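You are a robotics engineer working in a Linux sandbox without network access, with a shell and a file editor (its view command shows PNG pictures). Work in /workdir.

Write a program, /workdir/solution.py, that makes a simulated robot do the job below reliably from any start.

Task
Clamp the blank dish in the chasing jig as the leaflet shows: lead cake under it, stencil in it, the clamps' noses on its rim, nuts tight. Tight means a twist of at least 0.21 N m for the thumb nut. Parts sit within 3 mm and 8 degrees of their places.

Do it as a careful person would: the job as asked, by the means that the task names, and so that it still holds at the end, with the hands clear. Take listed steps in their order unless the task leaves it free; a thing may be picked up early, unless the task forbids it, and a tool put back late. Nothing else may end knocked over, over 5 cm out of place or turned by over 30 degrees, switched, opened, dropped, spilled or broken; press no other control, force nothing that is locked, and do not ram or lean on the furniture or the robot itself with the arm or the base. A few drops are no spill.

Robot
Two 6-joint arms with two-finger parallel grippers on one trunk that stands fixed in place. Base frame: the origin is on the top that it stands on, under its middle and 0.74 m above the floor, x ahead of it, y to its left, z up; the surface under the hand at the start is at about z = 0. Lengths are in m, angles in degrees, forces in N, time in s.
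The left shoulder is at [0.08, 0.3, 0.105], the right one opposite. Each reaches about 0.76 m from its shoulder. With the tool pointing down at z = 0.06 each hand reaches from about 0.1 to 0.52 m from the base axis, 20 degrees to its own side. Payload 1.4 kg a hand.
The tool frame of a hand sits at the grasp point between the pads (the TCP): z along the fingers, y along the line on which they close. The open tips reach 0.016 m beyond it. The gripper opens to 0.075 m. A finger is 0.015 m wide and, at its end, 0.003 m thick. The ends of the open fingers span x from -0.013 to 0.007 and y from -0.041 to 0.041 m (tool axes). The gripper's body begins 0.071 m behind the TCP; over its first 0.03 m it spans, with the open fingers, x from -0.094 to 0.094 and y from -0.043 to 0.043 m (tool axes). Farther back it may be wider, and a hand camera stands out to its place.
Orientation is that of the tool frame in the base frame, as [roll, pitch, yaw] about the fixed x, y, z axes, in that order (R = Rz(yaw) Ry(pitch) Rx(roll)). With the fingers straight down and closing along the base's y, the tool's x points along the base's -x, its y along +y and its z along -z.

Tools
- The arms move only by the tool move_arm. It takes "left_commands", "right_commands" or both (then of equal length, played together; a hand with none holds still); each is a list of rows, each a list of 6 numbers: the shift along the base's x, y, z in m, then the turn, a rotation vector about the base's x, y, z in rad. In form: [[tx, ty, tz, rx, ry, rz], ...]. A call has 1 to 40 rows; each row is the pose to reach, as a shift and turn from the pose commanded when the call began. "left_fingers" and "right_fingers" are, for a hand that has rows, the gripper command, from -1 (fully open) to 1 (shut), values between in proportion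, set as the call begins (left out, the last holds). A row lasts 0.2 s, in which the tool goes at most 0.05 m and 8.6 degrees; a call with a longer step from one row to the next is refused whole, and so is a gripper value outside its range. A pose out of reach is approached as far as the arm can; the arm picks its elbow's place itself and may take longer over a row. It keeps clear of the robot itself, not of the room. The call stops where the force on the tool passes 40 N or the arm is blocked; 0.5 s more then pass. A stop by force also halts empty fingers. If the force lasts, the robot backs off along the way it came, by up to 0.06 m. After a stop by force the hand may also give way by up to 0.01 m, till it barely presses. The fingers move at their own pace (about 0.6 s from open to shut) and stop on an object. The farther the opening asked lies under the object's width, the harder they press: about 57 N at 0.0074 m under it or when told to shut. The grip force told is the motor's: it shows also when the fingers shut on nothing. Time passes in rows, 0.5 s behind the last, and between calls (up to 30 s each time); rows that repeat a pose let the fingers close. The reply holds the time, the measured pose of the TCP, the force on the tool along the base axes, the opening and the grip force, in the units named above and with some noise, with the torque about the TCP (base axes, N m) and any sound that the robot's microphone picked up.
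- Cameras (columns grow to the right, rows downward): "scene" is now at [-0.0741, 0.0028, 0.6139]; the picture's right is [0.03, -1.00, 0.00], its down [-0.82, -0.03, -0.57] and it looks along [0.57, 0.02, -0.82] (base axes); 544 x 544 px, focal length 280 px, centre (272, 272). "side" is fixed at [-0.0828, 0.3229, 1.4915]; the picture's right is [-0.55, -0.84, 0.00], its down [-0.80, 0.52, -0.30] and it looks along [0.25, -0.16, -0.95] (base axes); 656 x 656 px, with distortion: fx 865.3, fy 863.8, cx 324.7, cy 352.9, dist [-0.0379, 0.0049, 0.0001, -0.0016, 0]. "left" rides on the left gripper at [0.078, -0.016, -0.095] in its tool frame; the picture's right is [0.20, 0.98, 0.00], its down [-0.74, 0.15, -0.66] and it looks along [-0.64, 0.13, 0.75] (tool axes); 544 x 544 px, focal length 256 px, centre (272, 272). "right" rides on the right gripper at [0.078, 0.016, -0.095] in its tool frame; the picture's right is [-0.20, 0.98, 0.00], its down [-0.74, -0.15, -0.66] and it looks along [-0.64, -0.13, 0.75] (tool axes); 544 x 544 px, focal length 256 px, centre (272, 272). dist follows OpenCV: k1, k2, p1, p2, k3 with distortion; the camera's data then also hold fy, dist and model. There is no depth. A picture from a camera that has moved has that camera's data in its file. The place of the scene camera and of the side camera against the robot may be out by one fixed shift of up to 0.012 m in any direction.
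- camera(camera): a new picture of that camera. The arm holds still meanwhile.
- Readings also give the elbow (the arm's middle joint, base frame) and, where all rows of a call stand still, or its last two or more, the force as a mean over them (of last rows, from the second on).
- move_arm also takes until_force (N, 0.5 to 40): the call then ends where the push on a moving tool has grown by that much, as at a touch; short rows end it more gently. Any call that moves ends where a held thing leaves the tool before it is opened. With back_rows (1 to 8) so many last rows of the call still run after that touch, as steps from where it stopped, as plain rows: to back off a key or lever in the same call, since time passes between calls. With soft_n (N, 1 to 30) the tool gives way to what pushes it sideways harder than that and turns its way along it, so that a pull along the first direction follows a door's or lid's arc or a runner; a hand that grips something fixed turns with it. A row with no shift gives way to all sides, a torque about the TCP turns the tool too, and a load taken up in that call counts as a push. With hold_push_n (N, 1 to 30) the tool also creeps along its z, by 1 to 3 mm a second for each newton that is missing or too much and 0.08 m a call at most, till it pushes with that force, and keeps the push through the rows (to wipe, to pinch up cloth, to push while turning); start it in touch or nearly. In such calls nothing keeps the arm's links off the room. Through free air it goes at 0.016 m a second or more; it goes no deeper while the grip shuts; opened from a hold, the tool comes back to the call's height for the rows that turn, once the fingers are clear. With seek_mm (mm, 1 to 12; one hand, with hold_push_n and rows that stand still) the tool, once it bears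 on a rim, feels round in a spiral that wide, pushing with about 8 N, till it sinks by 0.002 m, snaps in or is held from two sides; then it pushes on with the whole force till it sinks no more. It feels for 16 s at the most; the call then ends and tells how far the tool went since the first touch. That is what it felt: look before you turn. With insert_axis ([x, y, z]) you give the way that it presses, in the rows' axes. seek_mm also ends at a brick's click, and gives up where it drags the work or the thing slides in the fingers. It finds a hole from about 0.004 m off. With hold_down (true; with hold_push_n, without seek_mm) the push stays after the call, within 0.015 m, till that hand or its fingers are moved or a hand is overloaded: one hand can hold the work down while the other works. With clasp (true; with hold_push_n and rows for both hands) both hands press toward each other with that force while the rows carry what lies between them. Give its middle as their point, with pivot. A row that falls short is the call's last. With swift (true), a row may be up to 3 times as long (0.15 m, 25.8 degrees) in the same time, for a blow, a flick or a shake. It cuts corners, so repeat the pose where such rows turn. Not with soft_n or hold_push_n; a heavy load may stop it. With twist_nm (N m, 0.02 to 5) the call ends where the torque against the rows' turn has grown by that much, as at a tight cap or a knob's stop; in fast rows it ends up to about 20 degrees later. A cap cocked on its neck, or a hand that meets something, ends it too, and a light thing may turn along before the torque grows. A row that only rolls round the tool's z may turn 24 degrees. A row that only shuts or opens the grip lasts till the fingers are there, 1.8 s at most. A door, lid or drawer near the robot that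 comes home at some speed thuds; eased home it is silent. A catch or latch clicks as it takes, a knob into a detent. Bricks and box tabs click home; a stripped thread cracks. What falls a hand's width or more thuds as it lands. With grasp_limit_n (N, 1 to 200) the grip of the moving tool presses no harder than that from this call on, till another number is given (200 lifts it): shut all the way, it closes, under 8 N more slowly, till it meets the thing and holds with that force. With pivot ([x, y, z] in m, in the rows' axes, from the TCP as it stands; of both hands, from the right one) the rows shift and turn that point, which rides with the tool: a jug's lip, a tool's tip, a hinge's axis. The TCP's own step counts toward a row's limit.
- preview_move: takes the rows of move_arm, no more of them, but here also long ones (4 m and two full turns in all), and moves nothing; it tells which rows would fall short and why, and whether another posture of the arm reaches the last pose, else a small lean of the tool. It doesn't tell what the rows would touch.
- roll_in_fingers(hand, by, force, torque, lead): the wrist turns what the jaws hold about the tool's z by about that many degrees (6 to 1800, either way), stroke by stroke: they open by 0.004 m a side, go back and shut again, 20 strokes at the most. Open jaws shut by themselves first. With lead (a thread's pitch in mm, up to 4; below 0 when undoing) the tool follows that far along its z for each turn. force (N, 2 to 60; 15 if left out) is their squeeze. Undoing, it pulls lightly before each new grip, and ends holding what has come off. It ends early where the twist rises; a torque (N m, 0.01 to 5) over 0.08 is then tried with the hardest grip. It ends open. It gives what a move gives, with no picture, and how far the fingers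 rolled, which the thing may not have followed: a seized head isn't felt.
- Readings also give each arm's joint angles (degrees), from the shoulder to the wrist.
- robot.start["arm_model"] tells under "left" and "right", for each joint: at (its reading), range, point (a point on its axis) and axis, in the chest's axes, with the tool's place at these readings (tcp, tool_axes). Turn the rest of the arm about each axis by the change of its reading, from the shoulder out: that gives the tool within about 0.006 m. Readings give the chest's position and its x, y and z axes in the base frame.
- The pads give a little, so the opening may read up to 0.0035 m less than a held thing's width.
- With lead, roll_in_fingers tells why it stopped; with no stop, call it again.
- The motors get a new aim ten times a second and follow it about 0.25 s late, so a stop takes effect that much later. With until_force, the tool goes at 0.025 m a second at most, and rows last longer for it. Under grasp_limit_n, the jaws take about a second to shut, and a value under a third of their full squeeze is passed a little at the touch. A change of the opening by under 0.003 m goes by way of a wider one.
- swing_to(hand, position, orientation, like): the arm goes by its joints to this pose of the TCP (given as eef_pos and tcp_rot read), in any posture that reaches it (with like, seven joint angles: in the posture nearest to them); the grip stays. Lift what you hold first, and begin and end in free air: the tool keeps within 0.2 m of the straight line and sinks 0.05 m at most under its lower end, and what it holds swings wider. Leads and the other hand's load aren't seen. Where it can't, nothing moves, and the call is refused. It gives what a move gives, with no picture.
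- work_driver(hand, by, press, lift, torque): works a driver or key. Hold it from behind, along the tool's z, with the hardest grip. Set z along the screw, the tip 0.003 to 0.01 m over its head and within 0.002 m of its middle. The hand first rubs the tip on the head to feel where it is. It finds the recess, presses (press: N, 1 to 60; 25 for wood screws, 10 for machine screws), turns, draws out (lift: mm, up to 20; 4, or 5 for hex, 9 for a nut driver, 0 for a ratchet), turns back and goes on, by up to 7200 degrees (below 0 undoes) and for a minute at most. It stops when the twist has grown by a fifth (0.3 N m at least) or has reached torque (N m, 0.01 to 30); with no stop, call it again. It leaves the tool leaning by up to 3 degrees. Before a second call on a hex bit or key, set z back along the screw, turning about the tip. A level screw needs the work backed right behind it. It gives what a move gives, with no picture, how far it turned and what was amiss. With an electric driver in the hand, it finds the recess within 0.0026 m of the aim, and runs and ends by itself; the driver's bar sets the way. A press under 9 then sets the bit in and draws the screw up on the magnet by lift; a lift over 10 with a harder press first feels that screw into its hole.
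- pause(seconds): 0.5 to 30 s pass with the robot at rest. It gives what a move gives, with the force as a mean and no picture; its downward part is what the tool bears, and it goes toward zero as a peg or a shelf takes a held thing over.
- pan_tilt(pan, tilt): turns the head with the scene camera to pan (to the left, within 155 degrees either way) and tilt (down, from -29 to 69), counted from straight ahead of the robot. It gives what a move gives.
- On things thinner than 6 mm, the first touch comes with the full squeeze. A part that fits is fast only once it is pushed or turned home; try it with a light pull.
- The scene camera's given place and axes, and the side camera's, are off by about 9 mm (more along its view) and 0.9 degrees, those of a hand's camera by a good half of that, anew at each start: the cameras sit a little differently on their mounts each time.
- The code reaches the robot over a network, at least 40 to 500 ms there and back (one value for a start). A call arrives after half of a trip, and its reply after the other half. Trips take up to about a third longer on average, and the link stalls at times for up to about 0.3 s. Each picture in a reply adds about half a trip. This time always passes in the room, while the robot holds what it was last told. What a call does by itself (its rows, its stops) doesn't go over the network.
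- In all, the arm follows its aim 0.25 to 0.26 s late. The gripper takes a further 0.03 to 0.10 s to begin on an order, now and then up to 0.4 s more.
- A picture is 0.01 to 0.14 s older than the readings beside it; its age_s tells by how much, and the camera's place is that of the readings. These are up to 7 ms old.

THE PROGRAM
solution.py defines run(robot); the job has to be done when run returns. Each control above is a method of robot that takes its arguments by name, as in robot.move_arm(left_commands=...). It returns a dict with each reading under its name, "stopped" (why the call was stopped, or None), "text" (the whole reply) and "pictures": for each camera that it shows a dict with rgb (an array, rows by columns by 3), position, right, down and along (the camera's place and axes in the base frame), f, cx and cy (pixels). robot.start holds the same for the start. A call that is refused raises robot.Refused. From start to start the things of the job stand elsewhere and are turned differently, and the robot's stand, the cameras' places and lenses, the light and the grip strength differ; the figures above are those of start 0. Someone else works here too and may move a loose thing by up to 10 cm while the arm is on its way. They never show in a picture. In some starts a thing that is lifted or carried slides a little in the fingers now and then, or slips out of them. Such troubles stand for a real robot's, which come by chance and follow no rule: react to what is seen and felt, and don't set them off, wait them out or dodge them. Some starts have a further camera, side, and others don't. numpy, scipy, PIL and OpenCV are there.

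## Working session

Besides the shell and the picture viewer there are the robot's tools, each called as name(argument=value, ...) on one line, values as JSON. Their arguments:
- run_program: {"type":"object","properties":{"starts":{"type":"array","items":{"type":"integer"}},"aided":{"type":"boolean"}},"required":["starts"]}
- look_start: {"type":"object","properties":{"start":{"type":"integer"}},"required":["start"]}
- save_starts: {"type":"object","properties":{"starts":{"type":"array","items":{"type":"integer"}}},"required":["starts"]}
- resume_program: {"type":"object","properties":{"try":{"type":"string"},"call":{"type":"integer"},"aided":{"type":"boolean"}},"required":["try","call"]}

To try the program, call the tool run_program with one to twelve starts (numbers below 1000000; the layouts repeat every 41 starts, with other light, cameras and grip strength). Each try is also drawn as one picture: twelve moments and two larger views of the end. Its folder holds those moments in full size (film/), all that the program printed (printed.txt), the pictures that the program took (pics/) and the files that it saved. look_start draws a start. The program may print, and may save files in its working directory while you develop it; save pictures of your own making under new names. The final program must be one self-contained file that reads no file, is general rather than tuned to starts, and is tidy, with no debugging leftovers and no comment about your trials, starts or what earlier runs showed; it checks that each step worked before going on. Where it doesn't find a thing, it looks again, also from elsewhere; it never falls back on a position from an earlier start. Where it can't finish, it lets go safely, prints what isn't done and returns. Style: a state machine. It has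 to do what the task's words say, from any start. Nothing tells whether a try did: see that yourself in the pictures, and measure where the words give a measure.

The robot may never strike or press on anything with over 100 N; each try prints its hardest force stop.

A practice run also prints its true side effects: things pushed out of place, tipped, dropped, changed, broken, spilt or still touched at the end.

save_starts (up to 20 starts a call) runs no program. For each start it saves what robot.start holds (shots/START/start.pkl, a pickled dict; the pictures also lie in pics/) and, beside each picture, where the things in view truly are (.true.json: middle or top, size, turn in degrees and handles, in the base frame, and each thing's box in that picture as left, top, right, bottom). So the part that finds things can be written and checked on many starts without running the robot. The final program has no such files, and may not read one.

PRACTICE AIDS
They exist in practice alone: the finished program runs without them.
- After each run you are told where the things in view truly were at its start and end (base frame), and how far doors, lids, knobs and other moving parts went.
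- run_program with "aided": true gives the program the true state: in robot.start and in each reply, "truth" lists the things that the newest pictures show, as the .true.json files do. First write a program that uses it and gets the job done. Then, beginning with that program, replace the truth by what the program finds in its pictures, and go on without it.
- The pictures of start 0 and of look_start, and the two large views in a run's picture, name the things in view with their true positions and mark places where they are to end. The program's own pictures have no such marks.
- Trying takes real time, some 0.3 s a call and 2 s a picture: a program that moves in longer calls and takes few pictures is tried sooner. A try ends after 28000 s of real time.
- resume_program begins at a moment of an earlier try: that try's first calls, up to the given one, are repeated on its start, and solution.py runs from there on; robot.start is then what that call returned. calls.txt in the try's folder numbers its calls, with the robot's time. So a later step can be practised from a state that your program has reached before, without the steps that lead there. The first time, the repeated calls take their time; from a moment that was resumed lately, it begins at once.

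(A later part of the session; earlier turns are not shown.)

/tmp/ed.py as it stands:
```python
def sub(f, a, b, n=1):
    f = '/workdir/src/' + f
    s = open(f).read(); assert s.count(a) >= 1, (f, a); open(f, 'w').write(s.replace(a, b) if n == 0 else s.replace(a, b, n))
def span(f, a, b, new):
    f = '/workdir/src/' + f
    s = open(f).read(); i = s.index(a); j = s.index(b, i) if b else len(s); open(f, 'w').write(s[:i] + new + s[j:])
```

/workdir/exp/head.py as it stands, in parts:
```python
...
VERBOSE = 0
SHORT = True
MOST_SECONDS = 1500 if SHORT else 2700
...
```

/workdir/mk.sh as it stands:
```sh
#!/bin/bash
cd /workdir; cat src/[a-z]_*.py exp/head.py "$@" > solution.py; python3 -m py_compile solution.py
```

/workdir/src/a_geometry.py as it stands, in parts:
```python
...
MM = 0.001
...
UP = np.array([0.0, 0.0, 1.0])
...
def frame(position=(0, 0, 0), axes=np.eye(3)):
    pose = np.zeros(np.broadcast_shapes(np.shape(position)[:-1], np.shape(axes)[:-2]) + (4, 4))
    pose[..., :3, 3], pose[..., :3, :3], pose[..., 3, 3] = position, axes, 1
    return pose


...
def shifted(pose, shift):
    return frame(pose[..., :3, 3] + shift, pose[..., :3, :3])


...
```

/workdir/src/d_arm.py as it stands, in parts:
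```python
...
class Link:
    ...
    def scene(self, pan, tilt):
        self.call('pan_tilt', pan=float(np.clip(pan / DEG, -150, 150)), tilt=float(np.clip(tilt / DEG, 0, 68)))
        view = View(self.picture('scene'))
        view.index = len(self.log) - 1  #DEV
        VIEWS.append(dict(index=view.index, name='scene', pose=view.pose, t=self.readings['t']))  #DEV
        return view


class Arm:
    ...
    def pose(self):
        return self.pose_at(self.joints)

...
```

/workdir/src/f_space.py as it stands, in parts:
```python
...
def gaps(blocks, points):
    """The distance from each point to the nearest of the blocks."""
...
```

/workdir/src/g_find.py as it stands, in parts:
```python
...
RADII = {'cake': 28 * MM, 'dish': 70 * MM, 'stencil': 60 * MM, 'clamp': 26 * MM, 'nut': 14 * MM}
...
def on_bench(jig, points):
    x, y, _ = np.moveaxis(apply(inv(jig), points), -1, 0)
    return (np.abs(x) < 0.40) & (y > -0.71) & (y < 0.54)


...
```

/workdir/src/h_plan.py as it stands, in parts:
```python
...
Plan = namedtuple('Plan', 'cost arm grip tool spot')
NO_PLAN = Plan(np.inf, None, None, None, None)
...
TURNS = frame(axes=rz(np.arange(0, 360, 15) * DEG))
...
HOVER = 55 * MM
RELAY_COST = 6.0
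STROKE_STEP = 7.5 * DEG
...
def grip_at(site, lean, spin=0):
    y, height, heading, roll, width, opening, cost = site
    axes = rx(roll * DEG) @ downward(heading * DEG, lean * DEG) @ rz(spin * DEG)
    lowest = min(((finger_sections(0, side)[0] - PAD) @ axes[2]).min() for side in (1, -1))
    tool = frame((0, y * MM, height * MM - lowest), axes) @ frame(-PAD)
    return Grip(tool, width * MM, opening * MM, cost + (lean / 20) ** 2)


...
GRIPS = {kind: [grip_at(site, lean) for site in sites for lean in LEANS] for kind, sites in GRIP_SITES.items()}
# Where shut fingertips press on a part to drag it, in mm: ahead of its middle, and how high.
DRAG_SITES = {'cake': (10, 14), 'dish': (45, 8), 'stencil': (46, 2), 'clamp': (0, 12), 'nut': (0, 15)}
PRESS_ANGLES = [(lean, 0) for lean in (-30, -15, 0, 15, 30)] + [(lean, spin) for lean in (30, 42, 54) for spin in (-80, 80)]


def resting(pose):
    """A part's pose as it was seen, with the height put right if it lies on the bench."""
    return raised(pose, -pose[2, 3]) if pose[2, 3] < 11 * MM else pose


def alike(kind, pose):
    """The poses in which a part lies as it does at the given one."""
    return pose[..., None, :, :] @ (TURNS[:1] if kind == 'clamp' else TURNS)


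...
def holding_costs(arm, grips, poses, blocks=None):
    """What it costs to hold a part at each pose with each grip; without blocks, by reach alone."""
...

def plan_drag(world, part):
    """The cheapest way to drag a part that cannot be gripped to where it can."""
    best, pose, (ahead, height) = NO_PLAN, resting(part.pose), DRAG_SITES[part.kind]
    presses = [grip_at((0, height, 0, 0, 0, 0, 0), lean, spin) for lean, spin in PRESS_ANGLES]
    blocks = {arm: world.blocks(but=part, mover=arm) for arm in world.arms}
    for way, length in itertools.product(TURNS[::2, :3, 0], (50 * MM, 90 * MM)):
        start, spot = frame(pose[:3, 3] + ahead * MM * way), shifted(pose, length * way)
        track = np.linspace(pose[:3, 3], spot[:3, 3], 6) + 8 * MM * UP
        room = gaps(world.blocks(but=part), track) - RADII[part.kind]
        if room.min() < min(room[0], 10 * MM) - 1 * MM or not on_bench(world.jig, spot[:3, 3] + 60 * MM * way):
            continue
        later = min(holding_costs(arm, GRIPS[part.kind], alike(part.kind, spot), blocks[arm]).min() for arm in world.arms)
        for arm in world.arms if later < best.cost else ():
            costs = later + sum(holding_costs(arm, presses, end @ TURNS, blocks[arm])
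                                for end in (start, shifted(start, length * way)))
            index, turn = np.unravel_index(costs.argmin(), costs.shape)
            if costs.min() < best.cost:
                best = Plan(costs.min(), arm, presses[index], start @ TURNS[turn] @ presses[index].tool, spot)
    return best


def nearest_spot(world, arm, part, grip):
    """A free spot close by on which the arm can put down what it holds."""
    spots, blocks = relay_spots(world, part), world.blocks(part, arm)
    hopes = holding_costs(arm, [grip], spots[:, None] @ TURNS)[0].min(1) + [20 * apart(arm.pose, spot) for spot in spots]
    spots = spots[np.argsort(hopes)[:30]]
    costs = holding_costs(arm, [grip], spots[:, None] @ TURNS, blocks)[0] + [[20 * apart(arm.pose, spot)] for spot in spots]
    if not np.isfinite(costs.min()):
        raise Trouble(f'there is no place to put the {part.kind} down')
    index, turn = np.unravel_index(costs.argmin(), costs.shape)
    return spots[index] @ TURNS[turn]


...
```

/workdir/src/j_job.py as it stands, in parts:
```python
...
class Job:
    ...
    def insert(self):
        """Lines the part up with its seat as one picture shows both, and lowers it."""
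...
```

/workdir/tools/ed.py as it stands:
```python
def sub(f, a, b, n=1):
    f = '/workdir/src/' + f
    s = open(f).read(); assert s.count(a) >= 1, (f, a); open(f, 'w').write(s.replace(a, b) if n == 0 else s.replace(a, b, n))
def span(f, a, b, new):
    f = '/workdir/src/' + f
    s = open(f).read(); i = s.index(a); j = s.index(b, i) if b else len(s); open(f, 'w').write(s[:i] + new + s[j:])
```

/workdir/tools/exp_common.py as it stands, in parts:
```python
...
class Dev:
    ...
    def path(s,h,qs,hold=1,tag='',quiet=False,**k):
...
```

run_program(starts=[0,9,15,20], aided=true)

```text
start 0: the program ran to its end; ended at 329 s after 102 calls; force stops 0; side effects: none; picture: runs/021_start0/film.png
truly, at the start (base frame, m): lead cake middle [0.123, 0.148, 0.007], turned -20.0 degrees; blank dish middle [0.301, 0.239, 0.016], turned -6.0 degrees; scale stencil middle [0.441, 0.428, 0.018], turned 103.0 degrees; strap clamp middle [0.436, -0.465, 0.006], turned 40.0 degrees; strap clamp middle [0.478, -0.076, 0.006], turned -109.0 degrees; strap clamp middle [0.383, -0.237, 0.006], turned 84.0 degrees; thumb nut middle [0.226, -0.182, 0.008], turned -37.0 degrees; thumb nut middle [0.153, -0.165, 0.008], turned -178.0 degrees; thumb nut middle [0.367, -0.3, 0.008], turned 92.0 degrees; jig leaflet middle [0.642, -0.009, 0.133], turned -89.0 degrees
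truly, at the end (base frame, m): lead cake middle [0.123, 0.148, 0.007], turned -20.0 degrees; blank dish middle [0.301, 0.239, 0.016], turned -6.0 degrees; scale stencil middle [0.404, 0.437, 0.018], turned 100.0 degrees; strap clamp middle [0.436, -0.465, 0.006], turned 40.0 degrees; strap clamp middle [0.478, -0.076, 0.006], turned -109.0 degrees; strap clamp middle [0.383, -0.237, 0.006], turned 84.0 degrees; thumb nut middle [0.226, -0.182, 0.008], turned -37.0 degrees; thumb nut middle [0.153, -0.165, 0.008], turned -178.0 degrees; thumb nut middle [0.367, -0.3, 0.008], turned 92.0 degrees
variant [(0, 0)] 7 [393.2 426.3  16.3] [-180.    0. -150.] spot [351.  427.3   0. ] [0. 0. 0.]
before [array([441., 428.,  18.])] [390.9 427.2  16.3] [-180.    0. -150.] spot [348.6 428.2   0. ] [0. 0. 0.]
true [array([351., 429.,  18.])] believed [347.7 428.    0.2] [0. 0. 0.]
variant [(30, 0)] 7 [382.5 448.1  17.4] [ 180.   30. -150.] spot [391. 453.   0.] [0. 0. 0.]
before [array([351., 429.,  18.])] [382.7 448.1  17.4] [ 180.   30. -150.] spot [391.1 453.    0. ] [0. 0. 0.]
true [array([404., 457.,  18.])] believed [401.7 455.8   0.4] [0. 0. 0.]
variant [(42, 80), (42, -80)] 7 [435.7 431.7  15.2] [138.4   6.7 127.5] spot [445.  430.8   0. ] [0. 0. 0.]
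before [array([404., 457.,  18.])] [435.6 432.8  15.2] [138.4   6.7 127.5] spot [444.9 431.9   0. ] [0. 0. 0.]
true [array([452., 425.,  18.])] believed [449.2 424.9   0.9] [ 0.  0. -0.]
variant [(30, 0)] 3 [404.4 445.1  17.4] [ 180.   30. -150.] spot [405.9 449.9   0. ] [ 0.  0. -0.]
before [array([452., 425.,  18.])] [404.1 445.3  17.4] [ 180.   30. -150.] spot [405.6 450.2   0. ] [0. 0. 0.]
true [array([415., 452.,  18.])] believed [412.2 451.5  -0. ] [0. 0. 0.]
variant [(42, 80), (42, -80)] 14 [406.8 495.   15.2] [138.4   6.7 142.5] spot [412.2 501.5   0. ] [0. 0. 0.]
before [array([415., 452.,  18.])] [406.3 494.7  15.2] [138.4   6.7 142.5] spot [411.6 501.2   0. ] [0. 0. 0.]
true [array([404., 437.,  18.])] believed [399.7 438.8   0.6] [0. 0. 0.]
Not done: a cake is not in its place; a dish is not in its place; a stencil is not in its place; a clamp is not in its place; a clamp is not in its place; a clamp is not in its place; a nut is not in its place; a nut is not in its place; a nut is not in its place.

start 9: the program ran to its end; ended at 313 s after 109 calls; force stops 1, the hardest at 40 N; side effects: none; picture: runs/021_start9/film.png
truly, at the start (base frame, m): lead cake middle [0.178, 0.209, 0.007], turned -63.0 degrees; blank dish middle [0.308, 0.198, 0.016], turned 88.0 degrees; scale stencil middle [0.514, 0.371, 0.018], turned 11.0 degrees; strap clamp middle [0.444, -0.29, 0.006], turned -123.0 degrees; strap clamp middle [0.302, -0.246, 0.006], turned -140.0 degrees; thumb nut middle [0.215, -0.163, 0.008], turned 93.0 degrees; thumb nut middle [0.229, -0.34, 0.008], turned 112.0 degrees; thumb nut middle [0.136, -0.125, 0.008], turned -51.0 degrees; jig leaflet middle [0.628, -0.157, 0.133], turned -91.0 degrees
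truly, at the end (base frame, m): lead cake middle [0.178, 0.209, 0.007], turned -63.0 degrees; blank dish middle [0.308, 0.198, 0.016], turned 88.0 degrees; scale stencil middle [0.381, 0.424, 0.018], turned 11.0 degrees; strap clamp middle [0.444, -0.29, 0.006], turned -123.0 degrees; strap clamp middle [0.203, -0.451, 0.006], turned -77.0 degrees; strap clamp middle [0.302, -0.246, 0.006], turned -140.0 degrees; thumb nut middle [0.215, -0.163, 0.008], turned 93.0 degrees; thumb nut middle [0.229, -0.34, 0.008], turned 112.0 degrees; thumb nut middle [0.136, -0.125, 0.008], turned -51.0 degrees
variant [(0, 0)] 7 [470.3 372.7  16.3] [-180.    0. -165.] spot [428.3 373.2   0. ] [0. 0. 0.]
before [array([514., 371.,  18.])] [468.7 370.2  16.3] [-180.    0. -165.] spot [426.7 370.7   0. ] [0. 0. 0.]
true [array([428., 367.,  18.])] believed [430.7 367.8   0.9] [0. 0. 0.]
variant [(30, 0)] 7 [402.2 406.2  17.4] [-180.   30. -165.] spot [405.7 411.1   0. ] [0. 0. 0.]
before [array([428., 367.,  18.])] [402.4 406.   17.4] [-180.   30. -165.] spot [406.  410.9   0. ] [0. 0. 0.]
true [array([410., 410.,  18.])] believed [413.1 409.3  -0. ] [0. 0. 0.]
variant [(42, 80), (42, -80)] 7 [430.5 367.5  15.2] [-138.4    6.7  -97.5] spot [438.1 366.    0. ] [0. 0. 0.]
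before [array([410., 410.,  18.])] [431.6 365.6  15.2] [-138.4    6.7  -97.5] spot [439.3 364.1   0. ] [0. 0. 0.]
drag: the left arm stopped: stopped in row 17 (left hand): the force on the tool passed its limit at 40 N (the readings are from after the stop); the commanded pose is now the measured one
true [array([412., 412.,  18.])] believed [414.3 407.4  -1. ] [0. 0. 0.]
variant [(30, 0)] 3 [369.5 427.6  17.4] [ 180.   30. -150.] spot [371.  432.4   0. ] [0. 0. 0.]
before [array([412., 412.,  18.])] [370.3 430.   17.4] [ 180.   30. -150.] spot [371.8 434.8   0. ] [0. 0. 0.]
true [array([374., 437.,  18.])] believed [377.9 436.8  -0.5] [0. 0. 0.]
variant [(42, 80), (42, -80)] 14 [412.1 411.8  15.2] [-138.4    6.7  -97.5] spot [421.2 411.8   0. ] [0. 0. 0.]
before [array([375., 437.,  18.])] [413.6 412.   15.2] [-138.4    6.7  -97.5] spot [422.6 412.    0. ] [0. 0. 0.]
true [array([381., 424.,  18.])] believed [384.7 424.5  -0.2] [0. 0. 0.]
Not done: a cake is not in its place; a dish is not in its place; a stencil is not in its place; a clamp is not in its place; a clamp is not in its place; a clamp is not in its place; a nut is not in its place; a nut is not in its place; a nut is not in its place.

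start 15: the program ran to its end; ended at 258 s after 66 calls; force stops 0; side effects: none; picture: runs/021_start15/film.png
truly, at the start (base frame, m): lead cake middle [0.558, 0.612, 0.007], turned -132.0 degrees; blank dish middle [0.462, 0.492, 0.016], turned -29.0 degrees; scale stencil middle [0.767, 0.321, 0.018], turned -87.0 degrees; strap clamp middle [0.251, 0.081, 0.006], turned 0.0 degrees; strap clamp middle [0.377, 0.039, 0.006], turned -47.0 degrees; strap clamp middle [-0.021, 0.107, 0.006], turned 93.0 degrees; thumb nut middle [0.172, -0.035, 0.008], turned -73.0 degrees; thumb nut middle [0.138, 0.244, 0.008], turned 164.0 degrees; thumb nut middle [0.341, 0.009, 0.008], turned 162.0 degrees; jig leaflet middle [0.535, -0.052, 0.133], turned -140.0 degrees
truly, at the end (base frame, m): lead cake middle [0.558, 0.612, 0.007], turned -132.0 degrees; blank dish middle [0.462, 0.492, 0.016], turned -29.0 degrees; scale stencil middle [0.599, 0.364, 0.018], turned -87.0 degrees; strap clamp middle [0.251, 0.081, 0.006], turned 0.0 degrees; strap clamp middle [0.377, 0.039, 0.006], turned -47.0 degrees; strap clamp middle [-0.021, 0.107, 0.006], turned 93.0 degrees; thumb nut middle [0.172, -0.035, 0.008], turned -73.0 degrees; thumb nut middle [0.138, 0.244, 0.008], turned 164.0 degrees; thumb nut middle [0.341, 0.009, 0.008], turned 162.0 degrees; green star die middle [-0.47, -0.548, 0.025], turned -133.0 degrees; blue ring die middle [-0.467, -0.636, 0.025], turned 139.0 degrees
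variant [(-30, 0), (-15, 0)] 7.0 [718.  313.6  15.2] [-138.4    6.7  -97.5] spot [679.6 315.6   0. ] [ 0.  0. -0.]
before [array([767., 321.,  18.])] [717.  315.7  15.2] [-138.4    6.7  -97.5] spot [678.6 317.7   0. ] [ 0.  0. -0.]
true [array([675., 323.,  18.])] believed [675.7 321.8   2.6] [ 0.  0. -0.]
variant [(-30, 0), (-15, 0)] 7.0 [630.1 344.8  17.4] [180.  30. 180.] spot [597.7 366.8   0. ] [ 0.  0. -0.]
before [array([675., 323.,  18.])] [629.9 342.1  17.4] [180.  30. 180.] spot [597.5 364.1   0. ] [ 0.  0. -0.]
true [array([599., 364.,  18.])] believed [601.  363.8   2.7] [0. 0. 0.]
Not done: a cake is not in its place; a dish is not in its place; a stencil is not in its place; a clamp is not in its place; a clamp is not in its place; a clamp is not in its place; a nut is not in its place; a nut is not in its place; a nut is not in its place.

start 20: the program ran to its end; ended at 221 s after 66 calls; force stops 0; side effects: none; picture: runs/021_start20/film.png
truly, at the start (base frame, m): lead cake middle [0.485, 0.589, 0.007], turned 134.0 degrees; blank dish middle [0.396, 0.429, 0.016], turned -20.0 degrees; scale stencil middle [0.751, 0.47, 0.018], turned 6.0 degrees; strap clamp middle [0.231, 0.168, 0.006], turned -40.0 degrees; strap clamp middle [0.156, 0.121, 0.006], turned -145.0 degrees; strap clamp middle [0.179, 0.331, 0.006], turned -152.0 degrees; thumb nut middle [0.2, -0.087, 0.008], turned -62.0 degrees; thumb nut middle [0.352, -0.091, 0.008], turned 165.0 degrees; thumb nut middle [0.167, -0.206, 0.008], turned -105.0 degrees; jig leaflet middle [0.657, 0.059, 0.133], turned -146.0 degrees
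truly, at the end (base frame, m): lead cake middle [0.485, 0.589, 0.007], turned 134.0 degrees; blank dish middle [0.396, 0.429, 0.016], turned -20.0 degrees; scale stencil middle [0.588, 0.42, 0.018], turned -3.0 degrees; strap clamp middle [0.231, 0.168, 0.006], turned -40.0 degrees; strap clamp middle [0.156, 0.121, 0.006], turned -145.0 degrees; strap clamp middle [0.179, 0.331, 0.006], turned -152.0 degrees; thumb nut middle [0.2, -0.087, 0.008], turned -62.0 degrees; thumb nut middle [0.352, -0.091, 0.008], turned 165.0 degrees; thumb nut middle [0.167, -0.206, 0.008], turned -105.0 degrees; blue ring die middle [-0.467, -0.636, 0.025], turned 139.0 degrees; green star die middle [-0.47, -0.548, 0.025], turned -133.0 degrees; white line die middle [-0.513, -0.59, 0.025], turned -38.0 degrees; yellow dot die middle [-0.509, -0.679, 0.025], turned 132.0 degrees
variant [(-30, 0), (-15, 0)] 7.0 [701.3 466.4  15.2] [-138.4    6.7  -67.5] spot [661.2 470.9   0. ] [ 0.  0. -0.]
before [array([751., 470.,  18.])] [703.5 446.9  15.2] [-138.4    6.7  -82.5] spot [670.3 428.2   0. ] [0. 0. 0.]
true [array([674., 426.,  18.])] believed [672.4 424.8   0.5] [0. 0. 0.]
variant [(-30, 0), (-15, 0)] 7.0 [622.1 422.8  16.3] [-150.4    5.   -98.7] spot [582.4 424.8   0. ] [0. 0. 0.]
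before [array([674., 426.,  18.])] [621.5 425.7  16.3] [-150.4    5.   -98.7] spot [581.8 427.6   0. ] [0. 0. 0.]
true [array([588., 420.,  18.])] believed [585.9 421.4   1.1] [0. 0. 0.]
Not done: a cake is not in its place; a dish is not in its place; a stencil is not in its place; a clamp is not in its place; a clamp is not in its place; a clamp is not in its place; a nut is not in its place; a nut is not in its place; a nut is not in its place.
```

```bash
cd /workdir && for s in 0 9 15 20; do echo == $s; grep -E "pressed|before|stopped" runs/021_start$s/notes.txt | cut -c1-200; done
```

```text
== 0
>> before [array([441., 428.,  18.])] [390.9 427.2  16.3] [-180.    0. -150.] spot [348.6 428.2   0. ] [0. 0. 0.]
43 t155 pressed [ 0.3  0.5 -0.1] [-0.5  0.2  0.1] [-0.1 -0.2  0. ] [0.4, 0.2, 11.8]
44 t161 pressed [-1.6  1.1  1. ] [78.8 46.7 -1. ] [-0.3  0.5 -0.3] [7.8, 1.1, 11.8]
>> before [array([351., 429.,  18.])] [382.7 448.1  17.4] [ 180.   30. -150.] spot [391.1 453.    0. ] [0. 0. 0.]
56 t192 pressed [-1.4 -0.4 -0.6] [ 1.5  0.3 -0.2] [-0.3  0.1  0.2] [-1.5, 0.3, 15.0]
57 t197 pressed [8.5 4.  0.4] [-51.6  -0.8  29.4] [ 0.1 -2.2 -0.6] [-7.1, -4.9, 5.2]
>> before [array([404., 457.,  18.])] [435.6 432.8  15.2] [138.4   6.7 127.5] spot [444.9 431.9   0. ] [0. 0. 0.]
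70 t232 pressed [-0.8 -0.5 -2.3] [ 0.3 -2.2  1.1] [-0.  -0.  -0.1] [-1.8, -0.5, 11.8]
71 t236 pressed [ 6.3 -5.5 -1.4] [-53.8  10.4  19.5] [-0.3 -2.1 -0. ] [-8.5, 2.2, 6.8]
>> before [array([452., 425.,  18.])] [404.1 445.3  17.4] [ 180.   30. -150.] spot [405.6 450.2   0. ] [0. 0. 0.]
83 t268 pressed [0.7 1.  0.3] [-1.1  0.5  0.3] [ 0.1 -0.1  0. ] [0.7, -2.3, 12.1]
84 t272 pressed [5.8 4.1 1.6] [ 14.7  44.  -10.4] [ 0.1 -1.8  0.1] [6.6, 1.3, 4.1]
>> before [array([415., 452.,  18.])] [406.3 494.7  15.2] [138.4   6.7 142.5] spot [411.6 501.2   0. ] [0. 0. 0.]
96 t307 pressed [-0.3  1.   0. ] [0.8 0.6 0.3] [-1.1 -0.3 -1.3] [-2.6, -0.8, 21.7]
97 t312 pressed [ -6.2 -27.3  -9.3] [19.7  6.  14.7] [ 5.5 -0.5  1.2] [-9.5, -26.4, 26.6]
== 9
>> before [array([514., 371.,  18.])] [468.7 370.2  16.3] [-180.    0. -165.] spot [426.7 370.7   0. ] [0. 0. 0.]
46 t150 pressed [ 1.4 -0.1  1.8] [-1.4 -0.4 -1.8] [-0.2 -0.5  0.3] [10.2, 2.1, 13.8]
47 t156 pressed [ 3.  -2.2  2. ] [84.6 20.4 -2. ] [ 0.1 -1.2  0.2] [9.3, -1.4, 11.4]
>> before [array([428., 367.,  18.])] [402.4 406.   17.4] [-180.   30. -165.] spot [406.  410.9   0. ] [0. 0. 0.]
59 t184 pressed [-0.9 -0.9 -0.1] [ 1.  -0.7 -0.4] [ 0.2 -0.1 -0.1] [-2.9, -1.1, 15.7]
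60 t188 pressed [1.7 4.5 0.1] [ 8.8 52.2 -5.1] [-1.3 -0.7  0.1] [4.2, -2.5, 10.9]
>> before [array([410., 410.,  18.])] [431.6 365.6  15.2] [-138.4    6.7  -97.5] spot [439.3 364.1   0. ] [0. 0. 0.]
75 t223 pressed [5.5 2.9 5.3] [-4.2 -7.  -0.2] [ 1.9 -0.9  0.4] [-3.9, -1.8, 15.9]
>> drag: the left arm stopped: stopped in row 17 (left hand): the force on the tool passed its limit at 40 N (the readings are from after the stop); the commanded pose is now the measured one
>> before [array([412., 412.,  18.])] [370.3 430.   17.4] [ 180.   30. -150.] spot [371.8 434.8   0. ] [0. 0. 0.]
88 t254 pressed [0.8 0.2 0.5] [-1.  -0.2 -0.1] [ 0.  -0.4 -0. ] [-1.0, -0.3, 9.8]
89 t258 pressed [4.  1.8 0.8] [ 17.5  42.9 -11. ] [ 0.  -1.5  0.3] [7.0, 0.7, 5.5]
>> before [array([375., 437.,  18.])] [413.6 412.   15.2] [-138.4    6.7  -97.5] spot [422.6 412.    0. ] [0. 0. 0.]
103 t292 pressed [-0.8  2.2 -2.8] [-1.8  2.8  1.5] [-0.3 -0.6  0.2] [-1.7, -1.5, 20.9]
104 t297 pressed [-2.1 -3.8 -4.7] [ 23.6 -32.1  31.1] [-0.2  1.8 -0.2] [-15.1, 2.6, 15.8]
== 15
>> before [array([767., 321.,  18.])] [717.  315.7  15.2] [-138.4    6.7  -97.5] spot [678.6 317.7   0. ] [ 0.  0. -0.]
45 t187 pressed [-0.8  0.1 -2.4] [0.3 2.2 1.3] [0.1 0.2 0. ] [2.1, -0.6, 13.9]
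46 t194 pressed [ 2.9 -2.9 -2.5] [ 14.3  64.9 -56.4] [ 1.2  0.2 -0.5] [9.3, 0.0, 6.1]
>> before [array([675., 323.,  18.])] [629.9 342.1  17.4] [180.  30. 180.] spot [597.5 364.1   0. ] [ 0.  0. -0.]
60 t233 pressed [-0.5  0.4  0.8] [ 0.   0.4 -0.9] [ 0.1 -0.   0. ] [9.4, 0.9, 11.8]
61 t239 pressed [ 0.9 -0.2  1.1] [ 66.1  44.8 -39.5] [-0.4 -0.3  0.3] [10.8, -0.9, 8.3]
== 20
>> before [array([751., 470.,  18.])] [703.5 446.9  15.2] [-138.4    6.7  -82.5] spot [670.3 428.2   0. ] [0. 0. 0.]
46 t166 pressed [-4.1  2.  -2.4] [-2.2  4.6 -0.5] [-0.7 -0.1 -0.3] [-3.6, -0.9, 10.9]
47 t172 pressed [ 2.   1.8 -2.9] [ 33.   59.9 -54.4] [ 0.5  0.6 -0.7] [7.7, 5.1, 6.6]
>> before [array([674., 426.,  18.])] [621.5 425.7  16.3] [-150.4    5.   -98.7] spot [581.8 427.6   0. ] [0. 0. 0.]
60 t200 pressed [-0.7  1.3 -0.6] [-1.1  1.1  0.1] [-0.1  0.  -0.2] [-1.2, 0.7, 9.5]
61 t206 pressed [ 2.1 -2.9 -1.2] [ 16.2  75.  -42.9] [ 0.5  0.4 -0.2] [10.1, 2.1, 8.5]
```

```bash
cd /workdir && tail -n +186 src/b_shapes.py; cat src/c_vision.py src/e_calib.py src/g_find.py
```

```text
# ---------------------------------------------------------------- pictures

Fit = namedtuple('Fit', 'pose quality count share weight')
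NO_FIT = Fit(np.eye(4), 0.0, 0, 0.0, np.zeros((6, 6)))
FACINGS = 8


class View:
    """A picture with the pose of its camera, and what is known to stand in front of things."""

    def __init__(self, picture, pose=None):
        self.rgb = np.asarray(picture['rgb'])
        self.image = cv2.GaussianBlur(self.rgb.astype(np.float32), (0, 0), 0.6)
        self.focal = picture['f']
        self.centre = np.array([picture['cx'], picture['cy']]) - 0.5
        self.pose = camera_pose(picture) if pose is None else pose
        self.blocked = np.zeros(self.rgb.shape[:2], bool)
        self.screens, self.fingers = [], []
        self.responses = {}

    def pixels(self, points):
        """Projects points given in the camera's frame."""
        return points[..., :2] / np.maximum(points[..., 2:], 1e-3) * self.focal + self.centre

    def project(self, points):
        return self.pixels(apply(inv(self.pose), points))

    def clear(self, pixels):
        size = np.array(self.blocked.shape[::-1])
        column, row = np.moveaxis(np.clip(np.round(pixels), 0, size - 1).astype(int), -1, 0)
        return ((pixels > 3) & (pixels < size - 4)).all(-1) & ~self.blocked[row, column]

    def without(self, bodies):
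        """This view with the pictures of convex bodies, given by their corners, left out."""
        view, mask = copy.copy(self), self.blocked.astype(np.uint8)
        for corners in bodies + self.fingers:
            points = apply(inv(self.pose), corners)
            if np.any(points[:, 2] > 10 * MM):
                points[:, 2] = np.maximum(points[:, 2], 10 * MM)
                outline = cv2.convexHull(np.clip(self.pixels(points), -9000, 9000).astype(np.int32))
                cv2.fillConvexPoly(mask, outline, 1)
                cv2.polylines(mask, [outline], True, 1, 3)
        view.blocked, view.responses = mask > 0, {}
        return view

    def distance(self, pose):
        return np.linalg.norm(self.pose[:3, 3] - pose[:3, 3])

    def span(self, pose, reach):
        return int(reach * self.focal / self.distance(pose)) + 3

    def edges(self, shape, pose):
        """The edge samples that should show: their points, pixels and normals in the picture."""
        local = inv(self.pose) @ pose
        rows = shape.seen_from(inv(local)[:3, 3])
        rows = rows[self.clear(self.pixels(apply(local, rows[:, :3])))]
        rows = rows[~hidden(apply(pose, rows[:, :3]), self.pose[:3, 3], self.screens, 1.0 * MM)]
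        pixels = self.pixels(apply(local, rows[:, :3]))
        along = unit(self.pixels(apply(local, rows[:, :3] + 1e-4 * rows[:, 3:6])) - pixels)
        return rows[:, :3], pixels, along[:, ::-1] * [1, -1]

    def sample(self, pixels, image=None):
        pixels = pixels.astype(np.float32)
        return cv2.remap(self.image if image is None else image, pixels[..., 0], pixels[..., 1],
                         cv2.INTER_CUBIC, borderMode=cv2.BORDER_REPLICATE)

    def nearest_edges(self, pixels, normals, reach):
        """Distance along each normal to the likeliest edge, and that edge's contrast."""
        steps = np.arange(-reach - 1, reach + 1.01, 0.5)
        lines = pixels[:, None] + steps[None, :, None] * normals[:, None]
        along = (normals[:, ::-1] * [1, -1])[:, None]
        profile = sum(self.sample(lines + offset * along) for offset in (-1.5, 0, 1.5)) / 3
        slope, steps = np.linalg.norm(profile[:, 2:] - profile[:, :-2], axis=2), steps[1:-1]
        inner = slope[:, 1:-1]
        score = ((inner >= slope[:, :-2]) & (inner > slope[:, 2:])) * np.sqrt(inner)
        score *= np.exp(-0.5 * (steps[1:-1] / (0.8 * reach)) ** 2)
        best, found = score.argmax(1) + 1, score.max(1) > 0
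        before, peak, after = (slope[np.arange(len(pixels)), best + k] for k in (-1, 0, 1))
        distance = steps[best] + 0.25 * (before - after) / np.minimum(before - 2 * peak + after, -1e-6)
        return distance * found, peak * found

    def fit(self, shape, pose, spread, reaches=(6, 4, 3, 2, 2), prior=None):
        """Moves a shape until its edges lie on those of the picture.

        spread says how far it may be from the prior pose, along and about its own axes.
        """
        prior, stiffness = pose if prior is None else prior, np.diag(1 / np.array(spread) ** 2)
        for reach in reaches:
            points, pixels, normals = self.edges(shape, pose)
            if len(points) < 10:
                return NO_FIT._replace(pose=pose)
            distance, contrast = self.nearest_edges(pixels, normals, reach)
            goal, trust = (pixels * normals).sum(1) + distance, np.clip(contrast / 16, 0, 1)
            for _ in range(4):
                local = inv(self.pose) @ pose
                seen = apply(local, points)
                error = goal - (self.pixels(seen) * normals).sum(1)
                rate = np.c_[normals, -(normals * seen[:, :2]).sum(1) / seen[:, 2]]
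                rate = rate * self.focal / seen[:, 2:] @ local[:3, :3]
                rate = np.c_[rate, np.cross(points, rate)]
                say = trust / (1 + (error / (0.25 * reach)) ** 2)
                weight = rate.T @ (rate * say[:, None])
                pull = rate.T @ (say * error) - stiffness @ untwist(inv(prior) @ pose)
                pose = pose @ twist(np.linalg.solve(weight + stiffness, pull))
        share = len(points) / max(len(shape.seen_from((inv(pose) @ self.pose)[:3, 3])), 1)
        close = np.abs(error) < max(0.8, 0.45 * MM * self.focal / self.distance(pose))
        return Fit(pose, float((trust * close).mean()), len(points), share, weight)

    def response(self, slack):
        """For each facing, how much an edge of that facing lies within slack of each pixel."""
        if slack not in self.responses:
            maps = edge_maps(self.image) * ~self.blocked
            disc = cv2.getStructuringElement(cv2.MORPH_ELLIPSE, (2 * slack + 1,) * 2)
            self.responses[slack] = np.array([cv2.blur(cv2.dilate(m, disc), (3, 3)) for m in maps])
        return self.responses[slack]

    def search(self, shape, poses, span, spread, slack=1, keep=4):
        """Slides the shape up to span pixels around each of the poses and fits the best matches."""
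        maps = np.pad(self.response(slack), ((0, 0), (span, span), (span, span)))
        stride, found = max(slack, 1), []
        for pose in poses:
            points, pixels, normals = self.edges(shape, pose)
            if len(points) < 10:
                continue
            thin = slice(None, None, len(points) // 200 + 1)
            score = np.mean([maps[k, v:v + 2 * span + 1:stride, u:u + 2 * span + 1:stride] for (u, v), k
                             in zip(np.round(pixels[thin]).astype(int), facing_of(normals[thin]))], axis=0)
            for row, column in zip(*np.nonzero(score == ndimage.maximum_filter(score, 7))):
                found.append((score[row, column], pose, points.mean(0), np.array([column, row]) * stride - span))
        fits = []
        for _, pose, middle, slide in sorted(found, key=lambda f: -f[0])[:keep]:
            start = self.slid(pose, middle, slide, spread)
            fits.append(self.fit(shape, start, spread, (3 * slack + 2, 2 * slack + 2, 3, 2, 2), prior=pose))
        return best_of(fits + [NO_FIT._replace(pose=poses[0])])

    def hunt(self, shape, pose, span, spread, enough):
        """Searches from random poses within the spread, and again around the best match, till it is good."""
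        best = self.search(shape, [pose], span, spread, 1 + (span > 20))
        for scale in (0.8, 0.5, 0.8, 0.3):
            if best.quality < enough:
                around = pose if scale > 0.6 else best.pose
                seeds = [around @ twist(x) for x in RANDOM.normal(size=(40, 6)) * spread * scale]
                best = best_of([best, self.search(shape, seeds, span, spread, 1 + (span * scale > 20), 8)])
        return best

    def slid(self, pose, point, slide, spread):
        """The likeliest pose in which the given point of a body shows so many pixels away."""
        goal, variance = self.project(apply(pose, point)) + slide, np.array(spread) ** 2
        for _ in range(3):
            here = self.project(apply(pose, point))
            rate = np.array([self.project(apply(pose @ twist(step), point)) - here
                             for step in 1e-5 * np.eye(6)]).T / 1e-5
            pose = pose @ twist(variance * (rate.T @ np.linalg.solve(rate * variance @ rate.T + 0.1 * np.eye(2),
                                                                     goal - here)))
        return pose


def best_of(fits):
    return max(fits, key=lambda fit: fit.quality * min(fit.share, 0.5), default=NO_FIT)


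def camera_pose(picture):
    axes = np.array([picture['right'], picture['down'], picture['along']], float).T
    return frame(picture['position'], Rotation.from_matrix(axes).as_matrix())


def facing_of(normals):
    return np.round(np.arctan2(normals[:, 1], normals[:, 0]) / np.pi * FACINGS).astype(int) % FACINGS


def edge_maps(image, contrast=8.0):
    """Edge strength from 0 to 1, for each direction in which an edge may face."""
    dx, dy = (cv2.Sobel(image, cv2.CV_32F, *order) / 8 for order in ((1, 0), (0, 1)))
    xx, yy, xy = (dx * dx).sum(2), (dy * dy).sum(2), (dx * dy).sum(2)
    strength, facing = np.sqrt(xx + yy), 0.5 * np.arctan2(2 * xy, xx - yy)
    strength = strength ** 2 / (strength ** 2 + contrast ** 2)
    return np.array([strength * np.cos(facing - k * np.pi / FACINGS) ** 8 for k in range(FACINGS)], np.float32)


# ---------------------------------------------------------------- calibration

class Calibration:
    """Solves for the jig's pose and the arms' errors from views of the jig."""

    # Per arm: the joints' offsets and the base's shift. For both: the tilt of the bases, which give to the arms' weight.
    ERROR_SPREAD = np.r_[np.repeat((0.2, 3.5), 3) * DEG, 20 * MM, 20 * MM, 6 * MM]
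    TILT, TILT_SPREAD = np.array([[0, -0.75], [0.25, 0.4]]) * DEG

    def __init__(self, arms, jig):
        self.arms, self.sightings = arms, []
        self.guess = np.array([jig[0, 3], jig[1, 3], yaw_of(jig)])
        self.state = np.r_[self.guess, self.TILT, np.zeros(18)]

    @property
    def jig(self):
        return flat(*self.state[:3])

    def add(self, arm, view, fit):
        floor = np.diag(np.array([0.4 * MM] * 3 + [0.15 * DEG] * 3) ** 2)
        covariance = np.linalg.inv(fit.weight + 1e-3 * np.eye(6)) + floor
        self.sightings.append((arm, view.joints, inv(view.pose) @ fit.pose,
                               np.linalg.cholesky(np.linalg.inv(covariance)).T))
        self.state = least_squares(self.misfit, self.state, loss='soft_l1', f_scale=2.0, x_scale='jac', max_nfev=15).x
        for each, errors in self.errors(self.state).items():
            each.errors = errors

    def errors(self, x):
        return {arm: np.r_[own, x[3:5]] for arm, own in zip(self.arms, x[5:].reshape(-1, 9))}

    def misfit(self, x):
        jig, errors = flat(*x[:3]), self.errors(x)
        terms = [(x[:3] - self.guess) / [15 * MM, 15 * MM, 3 * DEG], (x[3:5] - self.TILT) / self.TILT_SPREAD]
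        for arm in self.arms:
            slip = (arm.pose_at(arm.home, errors[arm]) - forward(arm.name, arm.home))[:3, 3]
            terms += [errors[arm][:9] / self.ERROR_SPREAD, slip / (3 * MM)]
        for arm, q, seen, weight in self.sightings:
            terms.append(weight @ untwist(inv(arm.pose_at(q, errors[arm]) @ arm.mount @ seen) @ jig))
        return np.concatenate(terms)


# ---------------------------------------------------------------- finding things

GRID = 2.5 * MM
GRID_X, GRID_Y = np.arange(-0.35, 0.9, GRID), np.arange(-0.95, 0.95, GRID)
CELLS = np.stack(np.broadcast_arrays(GRID_X[:, None], GRID_Y, 0.0), -1)
RADII = {'cake': 28 * MM, 'dish': 70 * MM, 'stencil': 60 * MM, 'clamp': 26 * MM, 'nut': 14 * MM}
HEIGHTS = {'cake': 14 * MM, 'dish': 31 * MM, 'stencil': 36 * MM, 'clamp': 12 * MM, 'nut': 15 * MM}
# A part's patch of colour: its radius, the gap to the bench around it, its height, and the least quality of a fit.
LOOKS = {'dish': (70 * MM, 15 * MM, 22 * MM, 0.6), 'stencil': (60 * MM, 10 * MM, 3 * MM, 0.75),
         'cake': (28 * MM, 5 * MM, 10 * MM, 0.82), 'nut': (14 * MM, 6 * MM, 10 * MM, 0.78),
         'clamp': (17 * MM, 13 * MM, 11 * MM, 0.62)}
Tones = namedtuple('Tones', 'blue red light known')


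def overhead(view, height, within=True):
    """The picture laid on a level plane, as tones against those of the table around."""
    pixels = view.project(CELLS + height * UP)
    known = view.clear(pixels) & within
    red, green, blue = np.moveaxis(np.log(np.maximum(view.sample(pixels), 0) + 4), 2, 0)
    tones = []
    for tone in (blue - (red + green) / 2, red - green, (red + green + blue) / 3):
        tone = np.where(known, tone - np.median(tone[known] if known.any() else tone), 0)
        coarse = np.clip(tone[::4, ::4] * 100 + 128, 0, 255).astype(np.uint8)
        usual = cv2.resize(cv2.medianBlur(coarse, 41), tone.shape[::-1]) / 100 - 1.28
        tones.append(tone - usual)
    return Tones(*tones, known)


def ramp(value, low, high):
    return np.clip((value - low) / (high - low), 0, 1)


def disc_sum(image, radius):
    disc = cv2.getStructuringElement(cv2.MORPH_ELLIPSE, (2 * round(radius / GRID) + 1,) * 2).astype(np.float32)
    return cv2.filter2D(image.astype(np.float32), -1, disc, borderType=cv2.BORDER_CONSTANT), disc.sum()


def patches(like, known, radius, gap, least, rim=12 * MM, most=8):
    """Places where a disc of that radius has the wanted colour and its surroundings have not."""
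    (inner, area), (seen, _) = disc_sum(like * known, radius), disc_sum(known, radius)
    sums = [disc_sum(image, radius + gap + rim)[0] - disc_sum(image, radius + gap)[0] for image in (like * known, known)]
    score = inner / np.maximum(seen, 0.6 * area) - sums[0] / np.maximum(sums[1], 1)
    peaks = (score == ndimage.maximum_filter(score, round(2 * (radius + gap) / GRID))) & (score > least) & (sums[1] > 10)
    return [(GRID_X[i], GRID_Y[j]) for i, j in sorted(zip(*np.nonzero(peaks)), key=lambda p: -score[p])[:most]]


def find_jig(view):
    """The jig is a dark bluish disc."""
    tones = overhead(view, PLATE_TOP)
    like = ramp(tones.blue, 0.1, 0.24) * ramp(-tones.light, 0.1, 0.35)
    spread = (20 * MM, 20 * MM, 4 * MM, 0.5 * DEG, 0.5 * DEG, 6 * DEG)
    return best_of(view.search(JIG, [flat(*place, turn * DEG) for turn in range(-80, 40, 6)], 12, spread, 1, 6)
                   for place in patches(like, tones.known, PLATE_RADIUS, 0, 0.15, most=3))


def find_leaflet(view, jig):
    """The leaflet stands behind the jig and faces it."""
    poses = [jig @ flat(x, y, turn * DEG) for x in (0.23, 0.29, 0.35) for y in (-0.12, -0.04, 0.04, 0.12)
             for turn in range(-24, 25, 4)]
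    return view.search(LEAFLET, poses, 18, (50 * MM, 50 * MM, 5 * MM, 0.7 * DEG, 0.7 * DEG, 6 * DEG), 1, 12)


def spread_of(kind, side, height, tilt, turn):
    return side, side, height, tilt, tilt, turn if kind == 'clamp' else 1e-4


def on_bench(jig, points):
    x, y, _ = np.moveaxis(apply(inv(jig), points), -1, 0)
    return (np.abs(x) < 0.40) & (y > -0.71) & (y < 0.54)


def likeness(kind, tones):
    """How well each cell has the colour of that kind of part."""
    blue, red, light, known = tones
    if kind in ('dish', 'nut'):
        return ramp(-blue, 0.2, 0.45) * (red < 0.42)
    if kind == 'stencil':
        return ramp(red, 0.25, 0.5)
    if kind == 'cake':
        return ramp(blue, 0.08, 0.18) * (light > -0.5)
    return np.maximum(ramp(blue, 0.03, 0.1), ramp(np.abs(light), 0.12, 0.3) * (blue > -0.1)) * (light > -0.6)


def find_parts(view, jig):
    """The parts that a picture shows on the bench, as pairs of kind and fit."""
    eye, found = view.pose[:3, 3], []
    within = on_bench(jig, CELLS) & (np.linalg.norm((CELLS - eye)[..., :2], axis=2) < 2.4 * eye[2])
    for kind, (radius, gap, height, least) in LOOKS.items():
        tones = overhead(view, height, within)
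        like = likeness(kind, tones)
        places = patches(like, tones.known, radius, gap, 0.2)
        if kind == 'clamp':
            places = patches(-tones.light, tones.known & (tones.blue > -0.2), 3 * MM, 3 * MM, 0.15, 3 * MM, 5) + places
        for place in places:
            if not view.clear(view.project(np.array([*place, height]))):
                continue
            turns = range(0, 360, 15) if kind == 'clamp' else [0]
            span = view.span(flat(*place), 6 * MM + 0.25 * radius)
            fit = view.search(SHAPES[kind], [flat(*place, turn * DEG) for turn in turns], span,
                              spread_of(kind, 15 * MM, 1 * MM, 0.5 * DEG, 15 * DEG))
            inside = np.linalg.norm(CELLS[..., :2] - fit.pose[:2, 3], axis=2) < 0.8 * radius
            eased = least * (1 - 0.25 * ramp(view.span(fit.pose, radius), 22, 42))
            if fit.quality > eased and fit.share > 0.3 and (like * tones.known)[inside].mean() > 0.25:
                found.append((kind, fit))
                view = view.without([outline_of(block) for block in part_blocks(kind, fit.pose)])
    return found
```

```bash
cd /workdir && cat > /tmp/e2.py <<'EOF'
import sys; sys.path.insert(0,'tools')
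from ed import *
span('h_plan.py', "# Where shut fingertips press", "\n\ndef resting", """# Where shut fingertips press on a part to drag it, in mm: ahead of its middle, and how high.
DRAG_SITES = {'cake': (10, 14), 'dish': (30, 8), 'stencil': (46, 2), 'clamp': (0, 12), 'nut': (0, 15)}
# How they lean for that, and how the hand is spun about them: on its side it reaches farther.
PRESS_ANGLES = [(lean, 0) for lean in (-30, -15, 0, 15, 30)] + list(itertools.product((30, 42, 54), (-80, 80)))
""")
span('h_plan.py', "def plan_drag(world, part):", "def nearest_spot", '''def plan_drag(world, part):
    """The cheapest way to drag a part that cannot be gripped to where it can, with the fingers trailing."""
    best, pose, (ahead, height) = NO_PLAN, resting(part.pose), DRAG_SITES[part.kind]
    presses = [grip_at((0, height, 0, 0, 0, 0, 0), *angles) for angles in PRESS_ANGLES]
    pointing = np.array([(TURNS @ press.tool)[:, :3, 2] for press in presses])
    blocks = {arm: world.blocks(but=part, mover=arm) for arm in world.arms}
    for way, length in itertools.product(TURNS[::2, :3, 0], (50 * MM, 90 * MM)):
        start, spot = frame(pose[:3, 3] + ahead * MM * way), shifted(pose, length * way)
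        track = np.linspace(pose[:3, 3], spot[:3, 3], 6) + 8 * MM * UP
        room = gaps(world.blocks(but=part), track) - RADII[part.kind]
        if room.min() < min(room[0], 10 * MM) - 1 * MM or not on_bench(world.jig, spot[:3, 3] + 60 * MM * way):
            continue
        later = DRAG_COST + 4 * len(part.failures) + min(
            holding_costs(arm, GRIPS[part.kind], alike(part.kind, spot), blocks[arm]).min() for arm in world.arms)
        for arm in world.arms if later < best.cost else ():
            costs = sum(holding_costs(arm, presses, end @ TURNS, blocks[arm]) for end in (start, shifted(start, length * way)))
            costs = np.where(pointing @ way < 0.1, later + costs, np.inf)
            index, turn = np.unravel_index(costs.argmin(), costs.shape)
            if costs.min() < best.cost:
                best = Plan(costs.min(), arm, presses[index], start @ TURNS[turn] @ presses[index].tool, spot)
    return best


''')
sub('h_plan.py', "RELAY_COST = 6.0", "RELAY_COST, DRAG_COST = 6.0, 22.0")
EOF
python3 /tmp/e2.py; export OMP_NUM_THREADS=1 OPENBLAS_NUM_THREADS=1; python3 tools/t15.py 1 3 6 15 20; ls start0/pics
```

```text
1 ca:l0/2 di:l9/1 st:l42/17 cl:l10/3 cl:l0/4 cl:r-20/28>l10 nu:l10/2 [l5 210] nu:l10/2 [l0 202] nu:l10/2 [l0 210] 6s
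3 ca:l0/3 di:l9/1 st:l0/2 cl:r28/9 cl:r-10/5 (DRAG 38 vs inf) NONE-clamp[ 0.12 -0.21] nu:r-20/6 [l15 135] nu:r20/4 [l0 202] nu:r10/1 [r0 202] 8s
6 ca:l35/12 di:l9/1 st:l20/3 cl:l10/4 cl:l0/3 (DRAG 23 vs inf) NONE-clamp[0.23 0.  ] nu:l10/2 [l5 210] nu:l10/2 [l0 202] nu:l10/2 [l0 202] 9s
15 ca:l28/11 di:l9/1 (DRAG 36 vs inf) NONE-stencil[0.77 0.32] cl:l10/3 cl:l10/4 cl:l20/6 nu:l10/2 [l5 210] nu:l10/2 [l0 202] nu:l-30/16 [l0 210] 6s
20 ca:l20/5 di:l9/1 (DRAG 36 vs inf) NONE-stencil[0.75 0.47] cl:l10/4 cl:l0/4 cl:l-30/15>l0 nu:l20/4 [l15 150] nu:l10/2 [l0 202] nu:l20/5 [l0 202] 6s
000_left.json
000_left.png
000_right.json
000_right.png
000_scene.json
000_scene.png
000_side.json
000_side.png
```

View /workdir/start0/pics/000_scene.png

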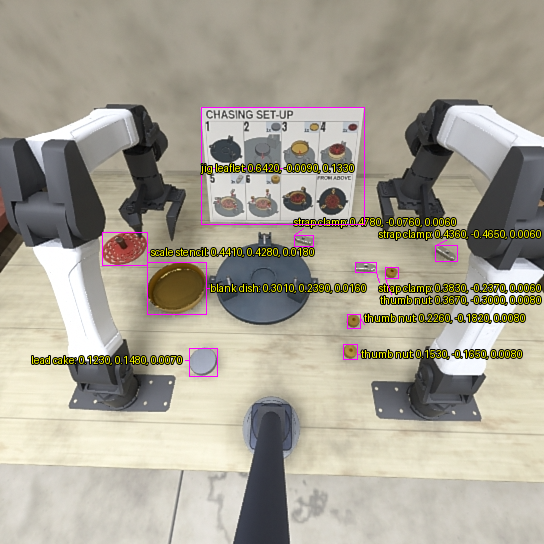

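```bash
cd /workdir && ls v/ | head -50; ls runs | head -30 | tr '\n' ' '
```

```text
a.png
a.txt
b.png
b.txt
cake.png
clamp.png
d.txt
dish.png
held.pkl
jigfit.pkl
jigfit2.pkl
layouts.pkl
m.png
miss.png
n.txt
nut.png
parts.pkl
self.pkl
selfcol.png
sight.pkl
stencil.png
003_start5 004_start0 005_start0 006_start0 007_start0 008_start0 009_start0 010_start0 011_start0 012_start0 013_start0 014_start0 015_start0 016_start1 016_start10 016_start11 016_start12 016_start2 016_start3 016_start4 016_start5 016_start6 016_start7 016_start8 016_start9 017_start12 017_start13 017_start15 017_start17 017_start19 
```

```bash
cd /workdir && ls runs/004_start0/pics | head -20; python3 - <<'EOF'
import cv2,glob,numpy as np
im=cv2.imread(sorted(glob.glob('/workdir/shots/0/pics/*scene.png'))[0])
c=im[100:232,195:372]
cv2.imwrite('/workdir/v/m.png',cv2.resize(c,None,fx=5,fy=5,interpolation=cv2.INTER_CUBIC))
EOF
```

```text
000_left.json
000_left.png
000_right.json
000_right.png
000_scene.json
000_scene.png
000_side.json
000_side.png
002_right.json
002_right.png
004_right.json
004_right.png
007_right.json
007_right.png
010_right.json
010_right.png
013_right.json
013_right.png
015_right.json
015_right.png
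```

View /workdir/v/m.png

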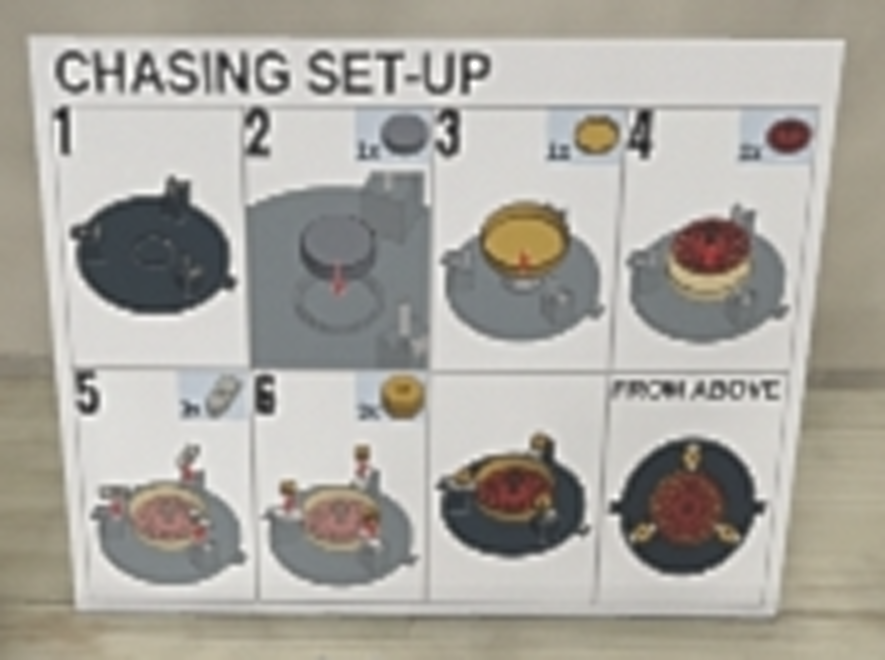

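```bash
cd /workdir && sed -i 's/^SHORT = True/SHORT = False/' exp/head.py && ./mk.sh && cp -r src old/src_ctx7a
```

```text
(no output)
```

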